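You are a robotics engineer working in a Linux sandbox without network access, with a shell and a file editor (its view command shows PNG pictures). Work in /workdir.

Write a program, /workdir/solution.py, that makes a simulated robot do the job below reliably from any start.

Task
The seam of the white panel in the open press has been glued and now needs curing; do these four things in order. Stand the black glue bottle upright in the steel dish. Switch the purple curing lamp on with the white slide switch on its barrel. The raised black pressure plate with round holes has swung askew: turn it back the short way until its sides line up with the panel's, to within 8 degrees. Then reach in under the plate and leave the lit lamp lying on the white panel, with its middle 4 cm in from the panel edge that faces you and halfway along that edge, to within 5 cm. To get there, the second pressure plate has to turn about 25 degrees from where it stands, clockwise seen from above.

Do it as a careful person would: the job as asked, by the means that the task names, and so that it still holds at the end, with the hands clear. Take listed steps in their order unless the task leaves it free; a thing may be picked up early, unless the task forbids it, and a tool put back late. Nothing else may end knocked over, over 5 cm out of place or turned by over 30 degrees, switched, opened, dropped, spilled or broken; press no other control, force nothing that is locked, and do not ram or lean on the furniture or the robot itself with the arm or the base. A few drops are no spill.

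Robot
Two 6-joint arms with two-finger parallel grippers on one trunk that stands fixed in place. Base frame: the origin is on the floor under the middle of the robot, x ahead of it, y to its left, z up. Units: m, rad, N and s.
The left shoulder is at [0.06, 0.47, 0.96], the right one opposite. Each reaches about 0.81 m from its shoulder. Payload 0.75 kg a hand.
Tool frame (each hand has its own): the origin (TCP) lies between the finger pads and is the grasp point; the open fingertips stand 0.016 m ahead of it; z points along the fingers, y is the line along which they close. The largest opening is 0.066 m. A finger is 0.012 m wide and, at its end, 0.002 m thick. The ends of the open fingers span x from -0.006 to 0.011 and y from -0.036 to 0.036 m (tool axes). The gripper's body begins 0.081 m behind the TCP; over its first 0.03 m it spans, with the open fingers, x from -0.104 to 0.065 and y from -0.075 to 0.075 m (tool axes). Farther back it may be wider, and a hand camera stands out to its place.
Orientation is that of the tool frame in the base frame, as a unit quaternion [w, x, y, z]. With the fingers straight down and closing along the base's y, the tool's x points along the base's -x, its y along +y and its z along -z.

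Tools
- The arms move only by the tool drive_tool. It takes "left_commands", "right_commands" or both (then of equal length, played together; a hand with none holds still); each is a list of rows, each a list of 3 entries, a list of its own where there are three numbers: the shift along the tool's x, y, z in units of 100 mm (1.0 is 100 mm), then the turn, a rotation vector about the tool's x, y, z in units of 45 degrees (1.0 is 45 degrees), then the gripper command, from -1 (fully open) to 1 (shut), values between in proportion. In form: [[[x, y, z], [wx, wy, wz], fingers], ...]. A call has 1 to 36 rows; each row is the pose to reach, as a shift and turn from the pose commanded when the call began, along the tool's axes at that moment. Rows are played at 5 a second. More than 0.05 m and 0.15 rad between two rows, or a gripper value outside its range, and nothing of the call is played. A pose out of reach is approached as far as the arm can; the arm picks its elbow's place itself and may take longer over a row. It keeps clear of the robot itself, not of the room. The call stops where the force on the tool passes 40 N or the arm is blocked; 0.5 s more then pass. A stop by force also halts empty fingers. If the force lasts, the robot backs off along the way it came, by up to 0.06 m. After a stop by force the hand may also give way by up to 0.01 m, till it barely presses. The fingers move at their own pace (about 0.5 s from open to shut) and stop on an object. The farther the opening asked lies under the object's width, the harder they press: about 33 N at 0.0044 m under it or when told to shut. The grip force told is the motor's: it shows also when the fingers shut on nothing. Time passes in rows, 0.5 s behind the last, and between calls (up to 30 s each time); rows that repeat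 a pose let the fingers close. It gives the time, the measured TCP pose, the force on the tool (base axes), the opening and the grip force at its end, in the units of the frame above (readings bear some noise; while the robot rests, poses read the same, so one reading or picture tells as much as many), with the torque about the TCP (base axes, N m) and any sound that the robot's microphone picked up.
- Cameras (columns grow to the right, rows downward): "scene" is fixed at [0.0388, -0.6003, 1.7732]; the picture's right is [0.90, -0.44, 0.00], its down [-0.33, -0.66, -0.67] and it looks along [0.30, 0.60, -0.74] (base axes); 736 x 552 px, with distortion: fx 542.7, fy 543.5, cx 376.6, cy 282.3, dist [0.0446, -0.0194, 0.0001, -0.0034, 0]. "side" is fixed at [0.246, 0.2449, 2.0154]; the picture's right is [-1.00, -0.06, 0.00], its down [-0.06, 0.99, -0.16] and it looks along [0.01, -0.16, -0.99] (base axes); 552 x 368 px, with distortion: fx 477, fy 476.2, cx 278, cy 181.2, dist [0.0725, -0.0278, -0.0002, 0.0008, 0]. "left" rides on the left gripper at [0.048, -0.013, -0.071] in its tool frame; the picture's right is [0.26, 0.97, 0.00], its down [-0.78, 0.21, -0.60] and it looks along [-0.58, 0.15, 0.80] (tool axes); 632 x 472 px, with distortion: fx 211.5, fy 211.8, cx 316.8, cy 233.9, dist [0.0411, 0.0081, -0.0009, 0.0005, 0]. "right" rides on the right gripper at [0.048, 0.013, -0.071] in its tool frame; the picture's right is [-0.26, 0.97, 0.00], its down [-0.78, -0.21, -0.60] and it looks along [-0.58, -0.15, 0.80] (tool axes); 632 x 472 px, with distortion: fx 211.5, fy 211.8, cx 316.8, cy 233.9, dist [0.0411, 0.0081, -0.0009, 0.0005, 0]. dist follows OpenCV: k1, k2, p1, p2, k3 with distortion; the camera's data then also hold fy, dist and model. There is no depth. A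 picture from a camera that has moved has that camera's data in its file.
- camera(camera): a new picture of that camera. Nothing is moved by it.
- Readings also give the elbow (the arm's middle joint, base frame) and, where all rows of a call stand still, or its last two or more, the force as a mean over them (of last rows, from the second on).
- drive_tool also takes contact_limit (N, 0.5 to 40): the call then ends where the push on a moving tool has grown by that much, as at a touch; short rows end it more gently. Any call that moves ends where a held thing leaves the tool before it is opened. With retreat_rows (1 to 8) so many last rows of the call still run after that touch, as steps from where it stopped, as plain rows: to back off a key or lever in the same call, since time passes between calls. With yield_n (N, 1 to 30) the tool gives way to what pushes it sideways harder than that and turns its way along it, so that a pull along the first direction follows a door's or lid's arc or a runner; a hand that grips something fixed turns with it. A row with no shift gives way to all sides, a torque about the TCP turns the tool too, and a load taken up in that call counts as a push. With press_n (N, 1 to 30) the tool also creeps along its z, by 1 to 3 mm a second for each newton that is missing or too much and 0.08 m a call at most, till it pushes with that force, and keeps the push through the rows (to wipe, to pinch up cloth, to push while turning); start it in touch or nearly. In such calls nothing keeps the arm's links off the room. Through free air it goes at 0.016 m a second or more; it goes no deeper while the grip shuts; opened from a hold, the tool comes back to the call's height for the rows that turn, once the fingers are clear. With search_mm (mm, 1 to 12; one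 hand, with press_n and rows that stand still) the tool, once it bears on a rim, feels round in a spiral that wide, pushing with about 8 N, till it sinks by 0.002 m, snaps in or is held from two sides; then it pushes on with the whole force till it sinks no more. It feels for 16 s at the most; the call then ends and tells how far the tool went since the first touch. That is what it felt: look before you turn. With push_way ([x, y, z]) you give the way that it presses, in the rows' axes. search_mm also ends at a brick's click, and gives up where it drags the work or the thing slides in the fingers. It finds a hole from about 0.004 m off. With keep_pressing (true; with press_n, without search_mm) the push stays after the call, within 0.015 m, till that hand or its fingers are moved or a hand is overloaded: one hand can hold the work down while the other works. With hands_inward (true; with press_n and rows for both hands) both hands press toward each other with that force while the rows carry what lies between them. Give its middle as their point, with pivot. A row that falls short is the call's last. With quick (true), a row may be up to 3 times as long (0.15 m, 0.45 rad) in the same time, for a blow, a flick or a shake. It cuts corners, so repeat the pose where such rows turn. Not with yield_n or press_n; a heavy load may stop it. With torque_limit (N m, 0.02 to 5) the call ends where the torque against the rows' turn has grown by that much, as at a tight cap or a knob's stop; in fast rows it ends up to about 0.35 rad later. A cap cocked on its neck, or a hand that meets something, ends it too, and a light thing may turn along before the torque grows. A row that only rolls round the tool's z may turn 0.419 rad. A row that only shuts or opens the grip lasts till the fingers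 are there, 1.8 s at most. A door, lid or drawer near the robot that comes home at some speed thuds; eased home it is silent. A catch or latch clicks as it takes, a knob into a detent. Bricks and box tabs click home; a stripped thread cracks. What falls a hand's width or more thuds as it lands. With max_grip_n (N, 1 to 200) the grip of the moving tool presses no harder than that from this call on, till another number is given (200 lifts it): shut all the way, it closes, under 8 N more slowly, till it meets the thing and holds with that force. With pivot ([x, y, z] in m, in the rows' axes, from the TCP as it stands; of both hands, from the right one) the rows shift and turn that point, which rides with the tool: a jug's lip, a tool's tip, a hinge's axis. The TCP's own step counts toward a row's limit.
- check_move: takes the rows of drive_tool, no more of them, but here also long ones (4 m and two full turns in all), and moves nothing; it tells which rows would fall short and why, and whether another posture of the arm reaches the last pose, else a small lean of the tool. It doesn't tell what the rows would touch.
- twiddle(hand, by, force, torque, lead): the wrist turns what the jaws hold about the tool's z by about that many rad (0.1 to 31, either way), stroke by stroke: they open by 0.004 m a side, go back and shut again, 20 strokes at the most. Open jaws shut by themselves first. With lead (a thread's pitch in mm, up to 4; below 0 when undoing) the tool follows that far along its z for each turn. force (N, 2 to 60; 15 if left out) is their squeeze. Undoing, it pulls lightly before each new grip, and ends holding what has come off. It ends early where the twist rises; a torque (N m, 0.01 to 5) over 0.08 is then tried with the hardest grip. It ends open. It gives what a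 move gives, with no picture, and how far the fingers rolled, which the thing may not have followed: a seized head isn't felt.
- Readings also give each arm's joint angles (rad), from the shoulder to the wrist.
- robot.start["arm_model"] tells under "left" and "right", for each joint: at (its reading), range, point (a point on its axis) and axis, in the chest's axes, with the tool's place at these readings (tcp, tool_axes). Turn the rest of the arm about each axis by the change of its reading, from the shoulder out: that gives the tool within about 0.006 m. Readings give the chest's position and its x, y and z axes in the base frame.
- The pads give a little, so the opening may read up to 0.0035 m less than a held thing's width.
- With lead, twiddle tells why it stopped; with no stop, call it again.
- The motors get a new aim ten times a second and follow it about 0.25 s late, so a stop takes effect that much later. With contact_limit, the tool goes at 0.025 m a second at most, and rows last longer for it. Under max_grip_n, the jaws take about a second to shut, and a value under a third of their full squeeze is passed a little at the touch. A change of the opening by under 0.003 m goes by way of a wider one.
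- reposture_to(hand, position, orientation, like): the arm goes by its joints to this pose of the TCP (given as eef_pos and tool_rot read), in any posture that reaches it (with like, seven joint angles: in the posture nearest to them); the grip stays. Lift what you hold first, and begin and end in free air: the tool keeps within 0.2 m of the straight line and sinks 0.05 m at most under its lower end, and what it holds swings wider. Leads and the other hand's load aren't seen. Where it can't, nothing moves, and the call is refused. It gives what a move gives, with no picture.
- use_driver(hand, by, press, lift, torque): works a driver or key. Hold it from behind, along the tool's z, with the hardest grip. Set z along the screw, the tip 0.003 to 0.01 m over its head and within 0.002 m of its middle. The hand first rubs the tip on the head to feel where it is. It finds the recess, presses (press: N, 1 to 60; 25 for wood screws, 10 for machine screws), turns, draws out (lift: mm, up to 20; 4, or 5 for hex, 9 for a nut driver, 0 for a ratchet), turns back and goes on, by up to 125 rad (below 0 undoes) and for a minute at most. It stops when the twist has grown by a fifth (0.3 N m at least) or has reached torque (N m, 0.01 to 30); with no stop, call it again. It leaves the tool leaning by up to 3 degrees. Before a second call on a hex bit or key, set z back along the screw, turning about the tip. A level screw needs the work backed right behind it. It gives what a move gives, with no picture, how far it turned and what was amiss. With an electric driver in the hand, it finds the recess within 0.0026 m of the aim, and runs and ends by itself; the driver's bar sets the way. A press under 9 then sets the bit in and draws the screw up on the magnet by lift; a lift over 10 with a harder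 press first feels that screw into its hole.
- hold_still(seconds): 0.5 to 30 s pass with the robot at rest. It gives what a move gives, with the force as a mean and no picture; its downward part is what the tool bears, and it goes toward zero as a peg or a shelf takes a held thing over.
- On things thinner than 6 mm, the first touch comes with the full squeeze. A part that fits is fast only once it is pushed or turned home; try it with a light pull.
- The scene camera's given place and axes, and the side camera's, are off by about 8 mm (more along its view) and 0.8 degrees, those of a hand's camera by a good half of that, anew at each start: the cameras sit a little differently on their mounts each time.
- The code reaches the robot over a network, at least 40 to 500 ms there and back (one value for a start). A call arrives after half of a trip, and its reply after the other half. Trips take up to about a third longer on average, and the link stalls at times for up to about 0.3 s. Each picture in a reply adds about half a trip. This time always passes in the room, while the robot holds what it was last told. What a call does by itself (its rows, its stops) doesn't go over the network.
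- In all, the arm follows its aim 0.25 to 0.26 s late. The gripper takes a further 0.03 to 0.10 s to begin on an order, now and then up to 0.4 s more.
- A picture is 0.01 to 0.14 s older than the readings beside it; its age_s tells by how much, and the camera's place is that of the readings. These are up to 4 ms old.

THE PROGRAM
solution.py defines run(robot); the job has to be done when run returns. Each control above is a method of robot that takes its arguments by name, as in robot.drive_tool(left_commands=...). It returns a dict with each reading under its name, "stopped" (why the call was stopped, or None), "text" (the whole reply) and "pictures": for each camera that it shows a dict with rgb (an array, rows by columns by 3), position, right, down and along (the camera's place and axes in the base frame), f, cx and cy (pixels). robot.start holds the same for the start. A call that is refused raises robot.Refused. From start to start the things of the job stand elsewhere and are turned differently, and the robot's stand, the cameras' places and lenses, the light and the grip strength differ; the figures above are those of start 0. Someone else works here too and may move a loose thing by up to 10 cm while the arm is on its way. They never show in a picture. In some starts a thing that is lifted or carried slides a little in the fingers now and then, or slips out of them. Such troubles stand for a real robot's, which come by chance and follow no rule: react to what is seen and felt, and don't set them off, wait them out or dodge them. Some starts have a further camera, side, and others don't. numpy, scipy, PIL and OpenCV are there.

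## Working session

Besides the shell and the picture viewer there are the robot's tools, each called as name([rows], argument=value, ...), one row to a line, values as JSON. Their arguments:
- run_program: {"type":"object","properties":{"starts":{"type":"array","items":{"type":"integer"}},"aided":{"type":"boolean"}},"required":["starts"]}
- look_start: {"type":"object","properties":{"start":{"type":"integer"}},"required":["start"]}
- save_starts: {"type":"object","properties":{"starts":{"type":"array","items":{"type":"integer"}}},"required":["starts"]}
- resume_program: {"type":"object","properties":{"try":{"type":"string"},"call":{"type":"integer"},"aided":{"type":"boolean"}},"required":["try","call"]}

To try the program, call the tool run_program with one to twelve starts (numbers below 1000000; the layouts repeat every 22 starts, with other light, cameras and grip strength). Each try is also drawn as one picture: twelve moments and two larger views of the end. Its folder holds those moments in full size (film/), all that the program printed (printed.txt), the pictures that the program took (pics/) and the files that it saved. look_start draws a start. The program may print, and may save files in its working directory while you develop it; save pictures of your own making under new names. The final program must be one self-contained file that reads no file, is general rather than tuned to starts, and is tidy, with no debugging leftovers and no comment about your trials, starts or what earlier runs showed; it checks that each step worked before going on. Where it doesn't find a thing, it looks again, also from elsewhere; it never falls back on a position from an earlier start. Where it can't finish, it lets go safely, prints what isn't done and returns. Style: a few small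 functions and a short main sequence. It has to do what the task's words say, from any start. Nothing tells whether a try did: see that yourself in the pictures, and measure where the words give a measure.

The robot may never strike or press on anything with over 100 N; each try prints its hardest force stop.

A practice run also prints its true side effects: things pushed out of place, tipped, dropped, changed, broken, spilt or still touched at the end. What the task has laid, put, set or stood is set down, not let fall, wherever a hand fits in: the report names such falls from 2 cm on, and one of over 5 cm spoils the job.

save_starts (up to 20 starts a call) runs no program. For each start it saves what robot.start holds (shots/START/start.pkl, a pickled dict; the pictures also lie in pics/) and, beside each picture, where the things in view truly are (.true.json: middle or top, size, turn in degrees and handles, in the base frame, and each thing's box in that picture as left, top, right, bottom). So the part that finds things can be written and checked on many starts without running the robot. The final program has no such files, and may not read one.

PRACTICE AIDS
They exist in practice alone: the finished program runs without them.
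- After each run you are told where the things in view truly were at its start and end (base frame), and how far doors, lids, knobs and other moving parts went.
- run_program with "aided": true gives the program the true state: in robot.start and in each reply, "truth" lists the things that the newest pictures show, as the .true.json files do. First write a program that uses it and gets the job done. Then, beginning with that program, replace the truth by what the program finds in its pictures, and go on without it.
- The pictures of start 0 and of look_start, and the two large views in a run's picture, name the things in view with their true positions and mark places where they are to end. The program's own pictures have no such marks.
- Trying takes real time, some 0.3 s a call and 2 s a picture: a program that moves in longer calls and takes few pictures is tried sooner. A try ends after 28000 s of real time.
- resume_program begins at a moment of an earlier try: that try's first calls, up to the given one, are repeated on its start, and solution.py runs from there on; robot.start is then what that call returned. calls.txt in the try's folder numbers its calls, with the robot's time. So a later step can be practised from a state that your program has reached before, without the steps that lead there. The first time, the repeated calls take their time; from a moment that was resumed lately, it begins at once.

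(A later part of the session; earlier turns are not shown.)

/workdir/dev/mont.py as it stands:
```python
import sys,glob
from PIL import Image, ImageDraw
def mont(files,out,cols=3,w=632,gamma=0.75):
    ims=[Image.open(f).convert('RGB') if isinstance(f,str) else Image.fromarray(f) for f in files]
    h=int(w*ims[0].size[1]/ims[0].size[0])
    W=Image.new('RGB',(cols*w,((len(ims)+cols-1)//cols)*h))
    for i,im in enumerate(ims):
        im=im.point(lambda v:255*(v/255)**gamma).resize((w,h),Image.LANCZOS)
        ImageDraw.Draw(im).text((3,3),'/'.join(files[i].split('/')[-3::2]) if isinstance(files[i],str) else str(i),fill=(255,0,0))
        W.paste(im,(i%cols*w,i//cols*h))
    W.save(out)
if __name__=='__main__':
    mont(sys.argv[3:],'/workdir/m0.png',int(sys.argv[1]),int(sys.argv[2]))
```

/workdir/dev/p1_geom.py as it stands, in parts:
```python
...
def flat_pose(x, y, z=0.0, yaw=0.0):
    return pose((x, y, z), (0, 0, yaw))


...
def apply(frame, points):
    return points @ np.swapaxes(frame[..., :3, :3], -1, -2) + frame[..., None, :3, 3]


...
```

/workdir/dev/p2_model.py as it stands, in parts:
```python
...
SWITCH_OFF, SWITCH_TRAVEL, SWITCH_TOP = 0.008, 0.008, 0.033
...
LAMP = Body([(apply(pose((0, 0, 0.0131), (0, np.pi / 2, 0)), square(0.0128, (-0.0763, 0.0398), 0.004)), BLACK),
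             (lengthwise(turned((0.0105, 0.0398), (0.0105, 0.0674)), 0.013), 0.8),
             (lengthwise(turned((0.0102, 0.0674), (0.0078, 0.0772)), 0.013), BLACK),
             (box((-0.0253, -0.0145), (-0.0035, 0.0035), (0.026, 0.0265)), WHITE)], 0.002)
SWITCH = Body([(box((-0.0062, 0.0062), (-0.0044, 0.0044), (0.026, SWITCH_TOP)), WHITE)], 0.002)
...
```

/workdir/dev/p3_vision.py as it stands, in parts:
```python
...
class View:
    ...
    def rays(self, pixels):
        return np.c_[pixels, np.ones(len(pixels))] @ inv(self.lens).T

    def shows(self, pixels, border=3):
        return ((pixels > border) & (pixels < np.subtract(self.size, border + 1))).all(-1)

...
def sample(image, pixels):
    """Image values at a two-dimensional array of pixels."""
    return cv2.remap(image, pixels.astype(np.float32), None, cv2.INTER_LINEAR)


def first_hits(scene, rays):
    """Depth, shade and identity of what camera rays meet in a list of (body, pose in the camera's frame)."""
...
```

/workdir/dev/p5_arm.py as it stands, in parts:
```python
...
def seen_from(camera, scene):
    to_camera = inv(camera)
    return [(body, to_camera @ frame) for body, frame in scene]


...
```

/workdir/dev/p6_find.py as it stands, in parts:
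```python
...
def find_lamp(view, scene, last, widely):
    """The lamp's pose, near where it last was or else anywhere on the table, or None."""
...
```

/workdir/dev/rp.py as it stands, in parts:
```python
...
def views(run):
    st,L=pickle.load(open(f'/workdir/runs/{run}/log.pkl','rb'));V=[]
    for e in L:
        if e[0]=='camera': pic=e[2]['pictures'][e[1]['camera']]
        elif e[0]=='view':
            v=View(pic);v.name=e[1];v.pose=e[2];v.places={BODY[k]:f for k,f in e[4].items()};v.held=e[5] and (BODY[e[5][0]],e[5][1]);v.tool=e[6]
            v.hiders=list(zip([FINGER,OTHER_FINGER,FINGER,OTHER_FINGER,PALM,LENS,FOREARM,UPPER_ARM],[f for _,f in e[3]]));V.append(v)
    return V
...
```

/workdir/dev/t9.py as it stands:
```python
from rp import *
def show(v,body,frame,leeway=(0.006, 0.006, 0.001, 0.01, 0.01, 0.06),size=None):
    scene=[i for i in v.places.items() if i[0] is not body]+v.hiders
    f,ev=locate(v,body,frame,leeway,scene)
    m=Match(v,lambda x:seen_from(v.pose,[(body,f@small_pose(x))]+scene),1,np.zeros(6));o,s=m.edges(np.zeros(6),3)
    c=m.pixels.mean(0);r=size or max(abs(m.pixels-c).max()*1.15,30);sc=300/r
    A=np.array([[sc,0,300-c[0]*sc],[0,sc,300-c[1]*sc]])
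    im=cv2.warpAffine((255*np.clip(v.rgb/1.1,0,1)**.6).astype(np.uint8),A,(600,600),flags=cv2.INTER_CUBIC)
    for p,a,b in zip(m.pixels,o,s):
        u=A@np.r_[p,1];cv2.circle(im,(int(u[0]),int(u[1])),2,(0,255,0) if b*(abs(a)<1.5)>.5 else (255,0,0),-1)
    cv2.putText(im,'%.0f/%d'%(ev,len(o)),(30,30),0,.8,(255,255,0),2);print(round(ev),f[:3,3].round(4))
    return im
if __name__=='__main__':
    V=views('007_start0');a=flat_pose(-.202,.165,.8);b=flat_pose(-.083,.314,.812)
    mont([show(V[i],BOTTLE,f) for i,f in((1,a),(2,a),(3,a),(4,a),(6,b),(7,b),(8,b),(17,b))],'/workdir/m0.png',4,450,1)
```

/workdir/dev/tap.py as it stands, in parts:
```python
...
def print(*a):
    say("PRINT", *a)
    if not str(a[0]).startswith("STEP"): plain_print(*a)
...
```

run_program(starts=[0,19])

```text
start 0: the program ran to its end; ended at 233 s after 130 calls; force stops 0; side effects: none; picture: runs/009_start0/film.png
truly, at the start (base frame, m): glue bottle middle [0.302, 0.158, 0.861], turned -55.0 degrees; kitting dish middle [0.42, 0.308, 0.821], turned 135.0 degrees; curing lamp switch middle [0.314, -0.14, 0.83], slid to 0.0 (shut 0.0, open 0.008); second pressure plate middle [0.504, -0.007, 1.109], turned to 25.0 degrees (shut 0.0, open 360.0); curing lamp middle [0.322, -0.14, 0.813], turned 178.0 degrees; finished cover panel middle [0.504, -0.007, 0.981], turned 0.0 degrees; second full-turn button middle [0.532, 0.469, 1.223], slid to -0.0 (shut 0.0, open 0.004); second speed switch middle [0.54, 0.554, 1.227], turned to 90.0 degrees (shut 0.0, open 90.0); lid middle [0.302, 0.158, 0.918], turned -55.0 degrees; second front lifting shoe middle [0.504, -0.147, 0.968], slid to -0.0 (shut 0.0, open 0.022); second back lifting shoe middle [0.504, 0.133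, 0.968], slid to -0.0 (shut 0.0, open 0.022)
truly, at the end (base frame, m): glue bottle middle [0.419, 0.298, 0.875], turned -7.0 degrees; kitting dish middle [0.42, 0.308, 0.821], turned 135.0 degrees; curing lamp switch middle [0.421, -0.005, 1.016], slid to 0.008 (shut 0.0, open 0.008); second pressure plate middle [0.504, -0.007, 1.109], turned to 2.0 degrees (shut 0.0, open 360.0); curing lamp middle [0.405, -0.005, 0.999], turned 1.0 degrees; finished cover panel middle [0.504, -0.007, 0.981], turned 0.0 degrees; lid middle [0.419, 0.298, 0.932], turned -7.0 degrees; second full-turn button middle [0.532, 0.469, 1.223], slid to -0.0 (shut 0.0, open 0.004); second speed switch middle [0.54, 0.554, 1.227], turned to 90.0 degrees (shut 0.0, open 90.0); second front lifting shoe middle [0.504, -0.147, 0.968], slid to -0.0 (shut 0.0, open 0.022); second back lifting shoe middle [0.504, 0.133, 0.968], slid to -0.0 (shut 0.0, open 0.022); second left lifting shoe middle [0.364, -0.007, 0.968], slid to -0.0 (shut 0.0, open 0.022); second press ram middle [0.502, -0.007, 1.217], slid to 0.11 (shut -0.008, open 0.11)
truly, parts that move: curing lamp switch slides from 0 (shut) to 8 (open) mm: 0 at the start, 0 to 8 on the way, 8 at the end; second pressure plate turns from 0 (shut) to 360 (open) degrees: 25 at the start, 2 to 25 on the way, 2 at the end; second full-turn button slides from 0 (shut) to 4 (open) mm: -0 at the start, -0 to -0 on the way, -0 at the end; second speed switch turns from 0 (shut) to 90 (open) degrees: 90 at the start, 90 to 90 on the way, 90 at the end; second front lifting shoe slides from 0 (shut) to 22 (open) mm: -0 at the start, -0 to -0 on the way, -0 at the end; second back lifting shoe slides from 0 (shut) to 22 (open) mm: -0 at the start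, -0 to -0 on the way, -0 at the end; second left lifting shoe slides from 0 (shut) to 22 (open) mm: -0 at the start, -0 to -0 on the way, -0 at the end; second press ram slides from -8 (shut) to 110 (open) mm: 110 at the start, 110 to 110 on the way, 110 at the end
Setback: the thing has been moved.
Setback: the switch is not seen to be on.

start 19: the program ran to its end; ended at 197 s after 122 calls; force stops 0; side effects: none; picture: runs/009_start19/film.png
truly, at the start (base frame, m): glue bottle middle [0.346, -0.088, 0.861], turned -106.0 degrees; kitting dish middle [0.392, 0.221, 0.821], turned -57.0 degrees; curing lamp switch middle [0.384, -0.168, 0.83], slid to 0.0 (shut 0.0, open 0.008); second pressure plate middle [0.604, -0.107, 1.109], turned to 25.0 degrees (shut 0.0, open 360.0); curing lamp middle [0.376, -0.169, 0.813], turned 11.0 degrees; finished cover panel middle [0.604, -0.107, 0.981], turned 0.0 degrees; second front lifting shoe middle [0.604, -0.247, 0.968], slid to -0.0 (shut 0.0, open 0.022); second left lifting shoe middle [0.464, -0.107, 0.968], slid to -0.0 (shut 0.0, open 0.022)
truly, at the end (base frame, m): glue bottle middle [0.393, 0.222, 0.875], turned -11.0 degrees; kitting dish middle [0.392, 0.221, 0.821], turned -57.0 degrees; curing lamp switch middle [0.421, -0.152, 0.83], slid to 0.008 (shut 0.0, open 0.008); second pressure plate middle [0.604, -0.107, 1.109], turned to 25.0 degrees (shut 0.0, open 360.0); curing lamp middle [0.406, -0.155, 0.813], turned 11.0 degrees; finished cover panel middle [0.604, -0.107, 0.981], turned 0.0 degrees; lid middle [0.393, 0.222, 0.932], turned -11.0 degrees; second left lifting shoe middle [0.464, -0.107, 0.968], slid to -0.0 (shut 0.0, open 0.022); second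 front lifting shoe middle [0.604, -0.247, 0.968], slid to -0.0 (shut 0.0, open 0.022); second press ram middle [0.602, -0.107, 1.217], slid to 0.11 (shut -0.008, open 0.11)
truly, parts that move: curing lamp switch slides from 0 (shut) to 8 (open) mm: 0 at the start, 0 to 8 on the way, 8 at the end; second pressure plate turns from 0 (shut) to 360 (open) degrees: 25 at the start, 25 to 25 on the way, 25 at the end; second front lifting shoe slides from 0 (shut) to 22 (open) mm: -0 at the start, -0 to -0 on the way, -0 at the end; second left lifting shoe slides from 0 (shut) to 22 (open) mm: -0 at the start, -0 to -0 on the way, -0 at the end; second press ram slides from -8 (shut) to 110 (open) mm: 110 at the start, 110 to 110 on the way, 110 at the end; second back lifting shoe slides from 0 (shut) to 22 (open) mm: -0 at the start, -0 to -0 on the way, -0 at the end; second turntable turns from 0 (shut) to 360 (open) degrees: 0 at the start, 0 to 0 on the way, 0 at the end
Setback: the switch is not seen to be on.
Setback: the switch is not seen to be on.
Setback: the switch is not seen to be on.
Setback: the switch is not seen to be on.
Not done: the lamp is switched on; the plate lines up with the panel; the lamp lies on the panel
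```

```bash
cd /workdir/runs; F='^(settle|    (dish|plate|bottle)|  seen (plate|dish|bottle)|route)'; grep -vE "$F" 009_start19/say.txt | cut -c1-110 | sed -n '/lamp is switched/,$p' | head -44; echo; grep -vE "$F" 009_start0/say.txt | cut -c1-110 | head -120
```

```text
PRINT STEP the lamp is switched on
look 11 r [-0.338 -0.248  1.151] [29. 82. -1.] d 2.4 1.8 275 0.75
    lamp [64]
  seen lamp [-0.227 -0.062  0.8  ] 11.3 1.0
look 12 r [-0.32  -0.134  1.016] [38. 66. -2.] d 5.1 0.8 187 0.75
    lamp [56  4]
  seen lamp [-0.228 -0.063  0.8  ] 11.4 1.0
plan right 30 [-0.229 -0.063  0.846] [  11.   50. -180.] to [-0.228 -0.063  0.8  ] 11
look 13 r [-0.227 -0.064  0.881] [  12.   50. -180.] d 0.0 0.0 30 0.91
    lamp [101]
  seen lamp [-0.225 -0.064  0.8  ] 10.9 1.0
switch 0.04 2.0
down [2.  1.  1.8] 19
look 14 r [-0.219 -0.065  0.874] [  9.  52. 178.] d 0.0 0.0 25 0.92
    lamp [81]
  seen lamp [-0.222 -0.064  0.801] 10.8 1.0
switch 0.5 0.0
PRINT Setback: the switch is not seen to be on.
PRINT STEP the lamp is switched on
look 15 r [-0.332 -0.067  0.899] [   1.   35. -179.] d 2.3 0.6 42 0.52
    lamp [97]
  seen lamp [-0.224 -0.061  0.801] 10.6 1.0
plan right 30 [-0.225 -0.061  0.847] [  11.   50. -180.] to [-0.224 -0.061  0.801] 11
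look 16 r [-0.226 -0.059  0.887] [  11.   49. -180.] d 1.8 0.2 42 0.87
    lamp [69]
  seen lamp [-0.224 -0.062  0.799] 10.8 1.0
switch 0.48 -1.0
down [2.6 1.5 1.5] 19
look 17 r [-0.218 -0.061  0.872] [  9.  52. 178.] d 0.0 0.0 23 0.79
    lamp [97]
  seen lamp [-0.22  -0.061  0.8  ] 11.0 1.0
switch 0.97 -4.0
PRINT Setback: the switch is not seen to be on.
PRINT STEP the lamp is switched on
look 18 r [-0.328 -0.066  0.9  ] [   0.   35. -179.] d 1.1 0.4 50 0.61
    lamp [107]
  seen lamp [-0.22  -0.061  0.8  ] 10.7 1.0
plan right 30 [-0.221 -0.061  0.847] [ 11.  50. 180.] to [-0.22  -0.061  0.8  ] 11
look 19 r [-0.223 -0.058  0.886] [  11.   49. -180.] d 0.7 0.1 43 0.89
    lamp [83]
  seen lamp [-0.219 -0.06   0.799] 11.0 1.0
switch 0.89 -2.0
down [1.9 1.  0.8] 17
look 20 r [-0.211 -0.059  0.875] [ 10.  52. 178.] d 0.6 0.1 38 0.93

PRINT STEP the glue bottle stands in the dish
look 0 l [-0.24   0.363  1.148] [-32.  84.  -3.] d 4.0 2.7 223 0.61
    lamp []
look 1 l [-0.259  0.262  1.06 ] [-59.  66.   0.] d 2.7 0.4 217 0.75
    lamp [  3  -1  -2  -2  -6  -8 -11 -12 -16 -20]
look 2 l [-0.271  0.104  0.903] [   2.   35. -178.] d 9.0 0.8 62 0.7
    lamp [ 70  70  48  47  46  45  45  24 -46 -54]
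  seen lamp [-0.181 -0.14   0.798] 179.0 1.0
plan left 37 [-0.203  0.158  0.874] [-20.  47.   1.] to [-0.084  0.31   0.812] 48
look 3 l [-0.243  0.174  0.918] [-20.  47.   0.] d 2.5 0.9 109 0.72
    lamp [58 47]
grip 0.0448
look 4 l [-0.201  0.162  0.876] [-21.  49.   1.] d 0.0 0.0 10 0.73
hand 26.09 [ 1.27 -0.1  -0.19 -0.72  0.37  0.29]
    lamp [ -3 -11]
look 5 l [-0.195  0.225  0.953] [ 6. 49.  2.] d 0.9 0.2 40 0.5
hand 15.77 [ 0.66  0.25 -2.65 -0.54 -1.74 -0.13]
    lamp []
look 6 l [-0.086  0.307  0.946] [26. 47. -3.] d 1.9 0.3 46 0.82
hand 18.0 [ 0.92 -0.08 -3.51 -0.64 -2.23  0.09]
    lamp []
down [ 1.2 -0.3  0.2] 7
look 7 l [-0.122  0.294  0.919] [28. 48.  0.] d 0.4 0.1 35 0.82
    lamp []
look 8 l [-0.166  0.28   0.978] [19. 50. -1.] d 0.0 0.0 35 0.43
    lamp []
PRINT STEP the lamp is switched on
look 9 r [-0.226 -0.364  1.155] [ -7.  79. -36.] d 16.0 6.3 142 0.64
    lamp [56 41]
  seen lamp [-0.182 -0.13   0.8  ] 178.1 1.0
look 10 r [-0.242 -0.219  1.007] [60. 67. -0.] d 7.3 1.6 160 0.72
    lamp [87 53]
  seen lamp [-0.182 -0.133  0.8  ] 178.3 1.0
plan right 21 [-0.197 -0.136  0.847] [  29.   50. -120.] to [-0.182 -0.133  0.8  ] 178
look 11 r [-0.195 -0.14   0.88 ] [  27.   51. -120.] d 2.7 0.6 74 0.58
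    lamp []
    lamp [79 74 50 46 43 42 40 17 16  1]
  seen lamp [-0.185 -0.187  0.797] -177.2 1.0
PRINT Setback: the thing has been moved.
PRINT STEP the lamp is switched on
look 12 r [-0.312 -0.188  0.911] [  0.  34. 180.] d 3.7 0.7 61 0.66
    lamp [92 32]
  seen lamp [-0.184 -0.191  0.799] -177.1 1.0
plan right 30 [-0.198 -0.193  0.846] [ 18.  60. 180.] to [-0.184 -0.191  0.799] -177
look 13 r [-0.195 -0.191  0.886] [  18.   59. -179.] d 2.7 0.5 47 0.68
    lamp [104  69]
  seen lamp [-0.185 -0.19   0.8  ] -177.5 1.0
switch 0.13 8.0
down [1.6 1.2 0.7] 18
look 14 r [-0.224 -0.195  0.879] [ 15.  62. 177.] d 0.4 0.1 34 0.57
    lamp [83 83]
    lamp [99 91 89 89 86 86 82 81 81 80]
  seen lamp [-0.198 -0.193  0.8  ] -176.4 1.0
switch 1.12 -8.0
PRINT Setback: the switch is not seen to be on.
PRINT STEP the lamp is switched on
look 15 r [-0.326 -0.195  0.911] [ -0.  35. 180.] d 0.6 0.2 61 0.65
    lamp [87 26]
  seen lamp [-0.197 -0.193  0.799] -176.1 1.0
plan right 30 [-0.209 -0.195  0.848] [  34.   70. -150.] to [-0.197 -0.193  0.799] -176
look 16 r [-0.207 -0.192  0.885] [  33.   70. -152.] d 1.9 0.3 36 0.54
    lamp [55 12]
  seen lamp [-0.198 -0.194  0.801] -176.2 1.0
switch 1.06 8.0
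switch 1.06 8.0
PRINT STEP the plate lines up with the panel
plan right 30 [-0.165  0.095  1.11 ] [ 0. 10.  0.] to [0. 0. 0.] 0
look 17 r [-0.227  0.006  1.103] [25. 11. -1.] d 7.5 1.2 137 0.6
    lamp []
push [-0.8  1.8  0.5]
push [-1.4  1.3  1.4]
push [-1.3  0.9 -0.2]
push [-0.7  0.4 -1.1]
push [-0.1 -0.3 -1.6]
push [-0.3  0.1 -1.3]
look 18 r [-0.29  -0.056  1.278] [22. 49.  2.] d 1.9 0.4 184 0.78
    lamp []
PRINT STEP the lamp lies on the panel
look 19 r [-0.324 -0.09   0.96 ] [-43.  35. 179.] d 2.7 0.7 133 0.68
    lamp [63]
  seen lamp [-0.198 -0.193  0.799] -175.8 1.0
plan right 22 [-0.226 -0.195  0.82 ] [  4.  75. 180.] to [-0.23 -0.2   0.8 ] -80
look 20 r [-0.237 -0.193  0.867] [  4.  74. 179.] d 0.0 0.0 17 0.63
    lamp [76 58]
  seen lamp [-0.199 -0.191  0.799] -176.4 1.0
grip 0.0255
look 21 r [-0.228 -0.193  0.825] [  3.  75. 179.] d 0.0 0.0 4 0.44
hand 73.94 [-0.77 -0.28  0.64  0.41 -3.11 -0.29]
look 22 r [-0.174 -0.258  0.895] [ 34.  65. -22.] d 0.0 0.0 25 0.5
hand 48.4 [-0.25  0.16 -0.25 -0.36  0.99  0.07]
look 23 r [-0.198 -0.247  0.862] [58. 74. 73.] d 0.0 0.0 1 0.06
hand 48.0 [ 0.12  0.12  0.2  -0.06 -0.47 -0.4 ]
look 24 r [-0.225 -0.226  0.836] [ 99.  72. 180.] d 0.0 0.0 21 0.46
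hand 55.8 [ 0.02 -0.12 -0.09  0.17 -0.14  0.15]
down [ 2.2  2.3 -2.6] 8
look 25 r [-0.221 -0.243  0.855] [ 97.  73. 178.] d 3.4 0.5 52 0.67
    lamp [70 61]
    lamp [88 83 65 43 42 39  3]
  seen lamp [-0.226 -0.201  0.798] -81.0 1.0
plan right 17 [-0.236 -0.142  0.818] [-81.  44.  -0.] to [-0.098  0.     0.986] 0
look 26 r [-0.243 -0.111  0.847] [-82.  44.  -2.] d 2.7 0.5 69 0.68
    lamp [45]
  seen lamp [-0.224 -0.203  0.802] -81.2 1.0
grip 0.0255
look 27 r [-0.233 -0.145  0.826] [-81.  44.  -0.] d 0.0 0.0 23 0.61
hand 22.64 [-0.51 -1.09 -0.18  1.33 -0.46  0.68]
look 28 r [-0.249 -0.167  1.04 ] [-61.  67. -15.] d 2.2 0.5 72 0.68
hand 31.56 [ 0.74  0.8  -0.91 -0.82  0.48 -0.75]
look 29 r [-0.204 -0.112  1.052] [-21.  58.  12.] d 2.6 0.2 63 0.58
hand 10.0 [ 0.43  0.16  1.65 -0.05 -2.46 -0.  ]
look 30 r [-1.580e-01 -1.000e-03  1.016e+00] [ 0. 44.  0.] d 1.9 0.3 63 0.64
hand 9.35 [-0.45 -0.28 -0.88 -0.11 -2.05  0.26]
down [ 0.4  0.9 -0.4] 9
look 31 r [-1.880e-01 -1.000e-03  1.027e+00] [ 0. 44. -1.] d 0.6 0.1 112 0.69
    lamp [ 49 -12]
  seen lamp [-0.1    0.002  0.987] 0.1 1.0
```

```bash
cd /workdir/dev; export OMP_NUM_THREADS=1 OPENBLAS_NUM_THREADS=1; cat > t11.py <<'E'
from rp import *
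from t9 import show
def switch_vote(view, lamp, scene):
    ends = [seen_from(view.pose, [(SWITCH, lamp @ flat_pose(SWITCH_OFF + slide, 0)), (LAMP, lamp)] + scene) for slide in (0, SWITCH_TRAVEL)]
    corners = view.pixels(np.vstack([apply(end[0][1], SWITCH.skin) for end in ends]))
    pixels = np.random.default_rng(0).uniform(corners.min(0), corners.max(0), (1500, 2))
    off, on = (first_hits(end, view.rays(pixels))[2] for end in ends)
    telling = (off + on == 100) & view.shows(pixels)
    white = sample(view.purple, pixels[None])[0] < 0.5
    gr=sample(view.grey, pixels[None])[0]
    area = telling.mean() * np.prod(np.ptp(corners, axis=0))
    return (white == (on == 0))[telling].mean(), area, gr[telling&(on==0)].mean(), gr[telling&(off==0)].mean()
if __name__=='__main__':
  ims=[]
  for run,first in (('009_start19',14),('009_start0',14),('008_start19',99),('007_start0',12)):
    V=views(run)
    for i,v in enumerate(V):
        if LAMP not in v.places: continue
        sc=[x for x in v.places.items() if x[0] is not LAMP]+v.hiders
        f=find_lamp(v,sc,v.places[LAMP],False)
        if f is None and i+1<len(V) and LAMP in V[i+1].places: f=find_lamp(v,sc,V[i+1].places[LAMP],False)
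        if f is not None: 
            print(run,i,'ON ' if i>=first else 'off',np.round(switch_vote(v,f,sc),2))
            if (run,i) in(('009_start19',13),('009_start19',14),('009_start19',16),('009_start0',13),('009_start0',14),('009_start0',26),('009_start0',31),('009_start0',20)): ims.append(show(v,LAMP,f))
        if i>31: break
  mont(ims,'/workdir/m0.png',4,450,1)
E
python3 t11.py 2>&1 | grep -v -i warn
```

```text
  return (white == (on == 0))[telling].mean(), area, gr[telling&(on==0)].mean(), gr[telling&(off==0)].mean()
  ret = ret.dtype.type(ret / rcount)
  ret = ret.dtype.type(ret / rcount)
009_start19 5 off [nan  0. nan nan]
009_start19 11 off [ 0.1  58.53  0.66  0.84]
009_start19 12 off [  0.15 117.99   0.64   0.82]
009_start19 13 off [6.0000e-02 5.2695e+02 6.1000e-01 9.3000e-01]
89 [-0.2252 -0.0643  0.8004]
009_start19 14 ON  [5.7000e-01 5.9978e+02 7.9000e-01 7.3000e-01]
86 [-0.222  -0.0638  0.8015]
009_start19 15 ON  [  0.63 202.11   0.81   0.62]
009_start19 16 ON  [  0.56 467.95   0.81   0.76]
83 [-0.2236 -0.0621  0.7989]
009_start19 17 ON  [9.7000e-01 6.0843e+02 9.1000e-01 5.9000e-01]
009_start19 18 ON  [  1.   200.11   0.94   0.56]
009_start19 19 ON  [  0.93 476.13   0.93   0.62]
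009_start19 20 ON  [  0.94 574.45   0.9    0.6 ]
009_start19 21 ON  [  1.   207.9    0.93   0.56]
009_start19 22 ON  [  0.94 486.8    0.92   0.62]
009_start19 23 ON  [9.4000e-01 5.9698e+02 8.6000e-01 5.7000e-01]
009_start0 9 off [1.0000e-01 1.1128e+02 7.1000e-01 8.8000e-01]
009_start0 10 off [2.0000e-02 1.7006e+02 6.5000e-01 9.0000e-01]
009_start0 12 off [1.0000e-02 1.6142e+02 5.8000e-01 9.5000e-01]
009_start0 13 off [8.0000e-02 4.4072e+02 6.4000e-01 9.4000e-01]
101 [-0.1845 -0.1902  0.7999]
009_start0 15 ON  [  0.87 166.69   0.83   0.66]
009_start0 16 ON  [  0.95 482.47   0.86   0.56]
009_start0 19 ON  [  0.88 144.8    0.88   0.66]
009_start0 20 ON  [9.1000e-01 7.2304e+02 9.4000e-01 6.1000e-01]
70 [-0.1992 -0.191   0.7981]
009_start0 25 ON  [9.3000e-01 9.0467e+02 9.5000e-01 6.5000e-01]
009_start0 26 ON  [ 0.67 26.5   0.8   0.78]
53 [-0.2246 -0.2023  0.8017]
009_start0 31 ON  [ 0.74 27.85  0.85  0.68]
44 [-0.1005  0.0018  0.9864]
008_start19 5 off [1.6000e-01 1.9527e+02 6.5000e-01 7.7000e-01]
008_start19 9 off [ 0.11 58.61  0.66  0.86]
008_start19 10 off [  0.14 118.24   0.64   0.82]
008_start19 13 off [  0.24 127.62   0.65   0.8 ]
008_start19 15 off [4.000e-02 2.499e+02 5.800e-01 8.200e-01]
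008_start19 17 off [6.0000e-02 2.5045e+02 5.8000e-01 8.3000e-01]
007_start0 4 off [ 0.49 98.72  0.68  0.68]
007_start0 10 off [5.0000e-02 2.1897e+02 6.4000e-01 8.8000e-01]
007_start0 11 off [  0.   275.02    nan   0.88]
007_start0 12 ON  [9.2000e-01 8.2254e+02 9.0000e-01 6.9000e-01]
007_start0 19 ON  [ 0.81 42.06  0.93  0.71]
007_start0 25 ON  [ 0.8  41.86  0.93  0.7 ]
007_start0 31 ON  [ 0.85 40.6   0.94  0.68]
```

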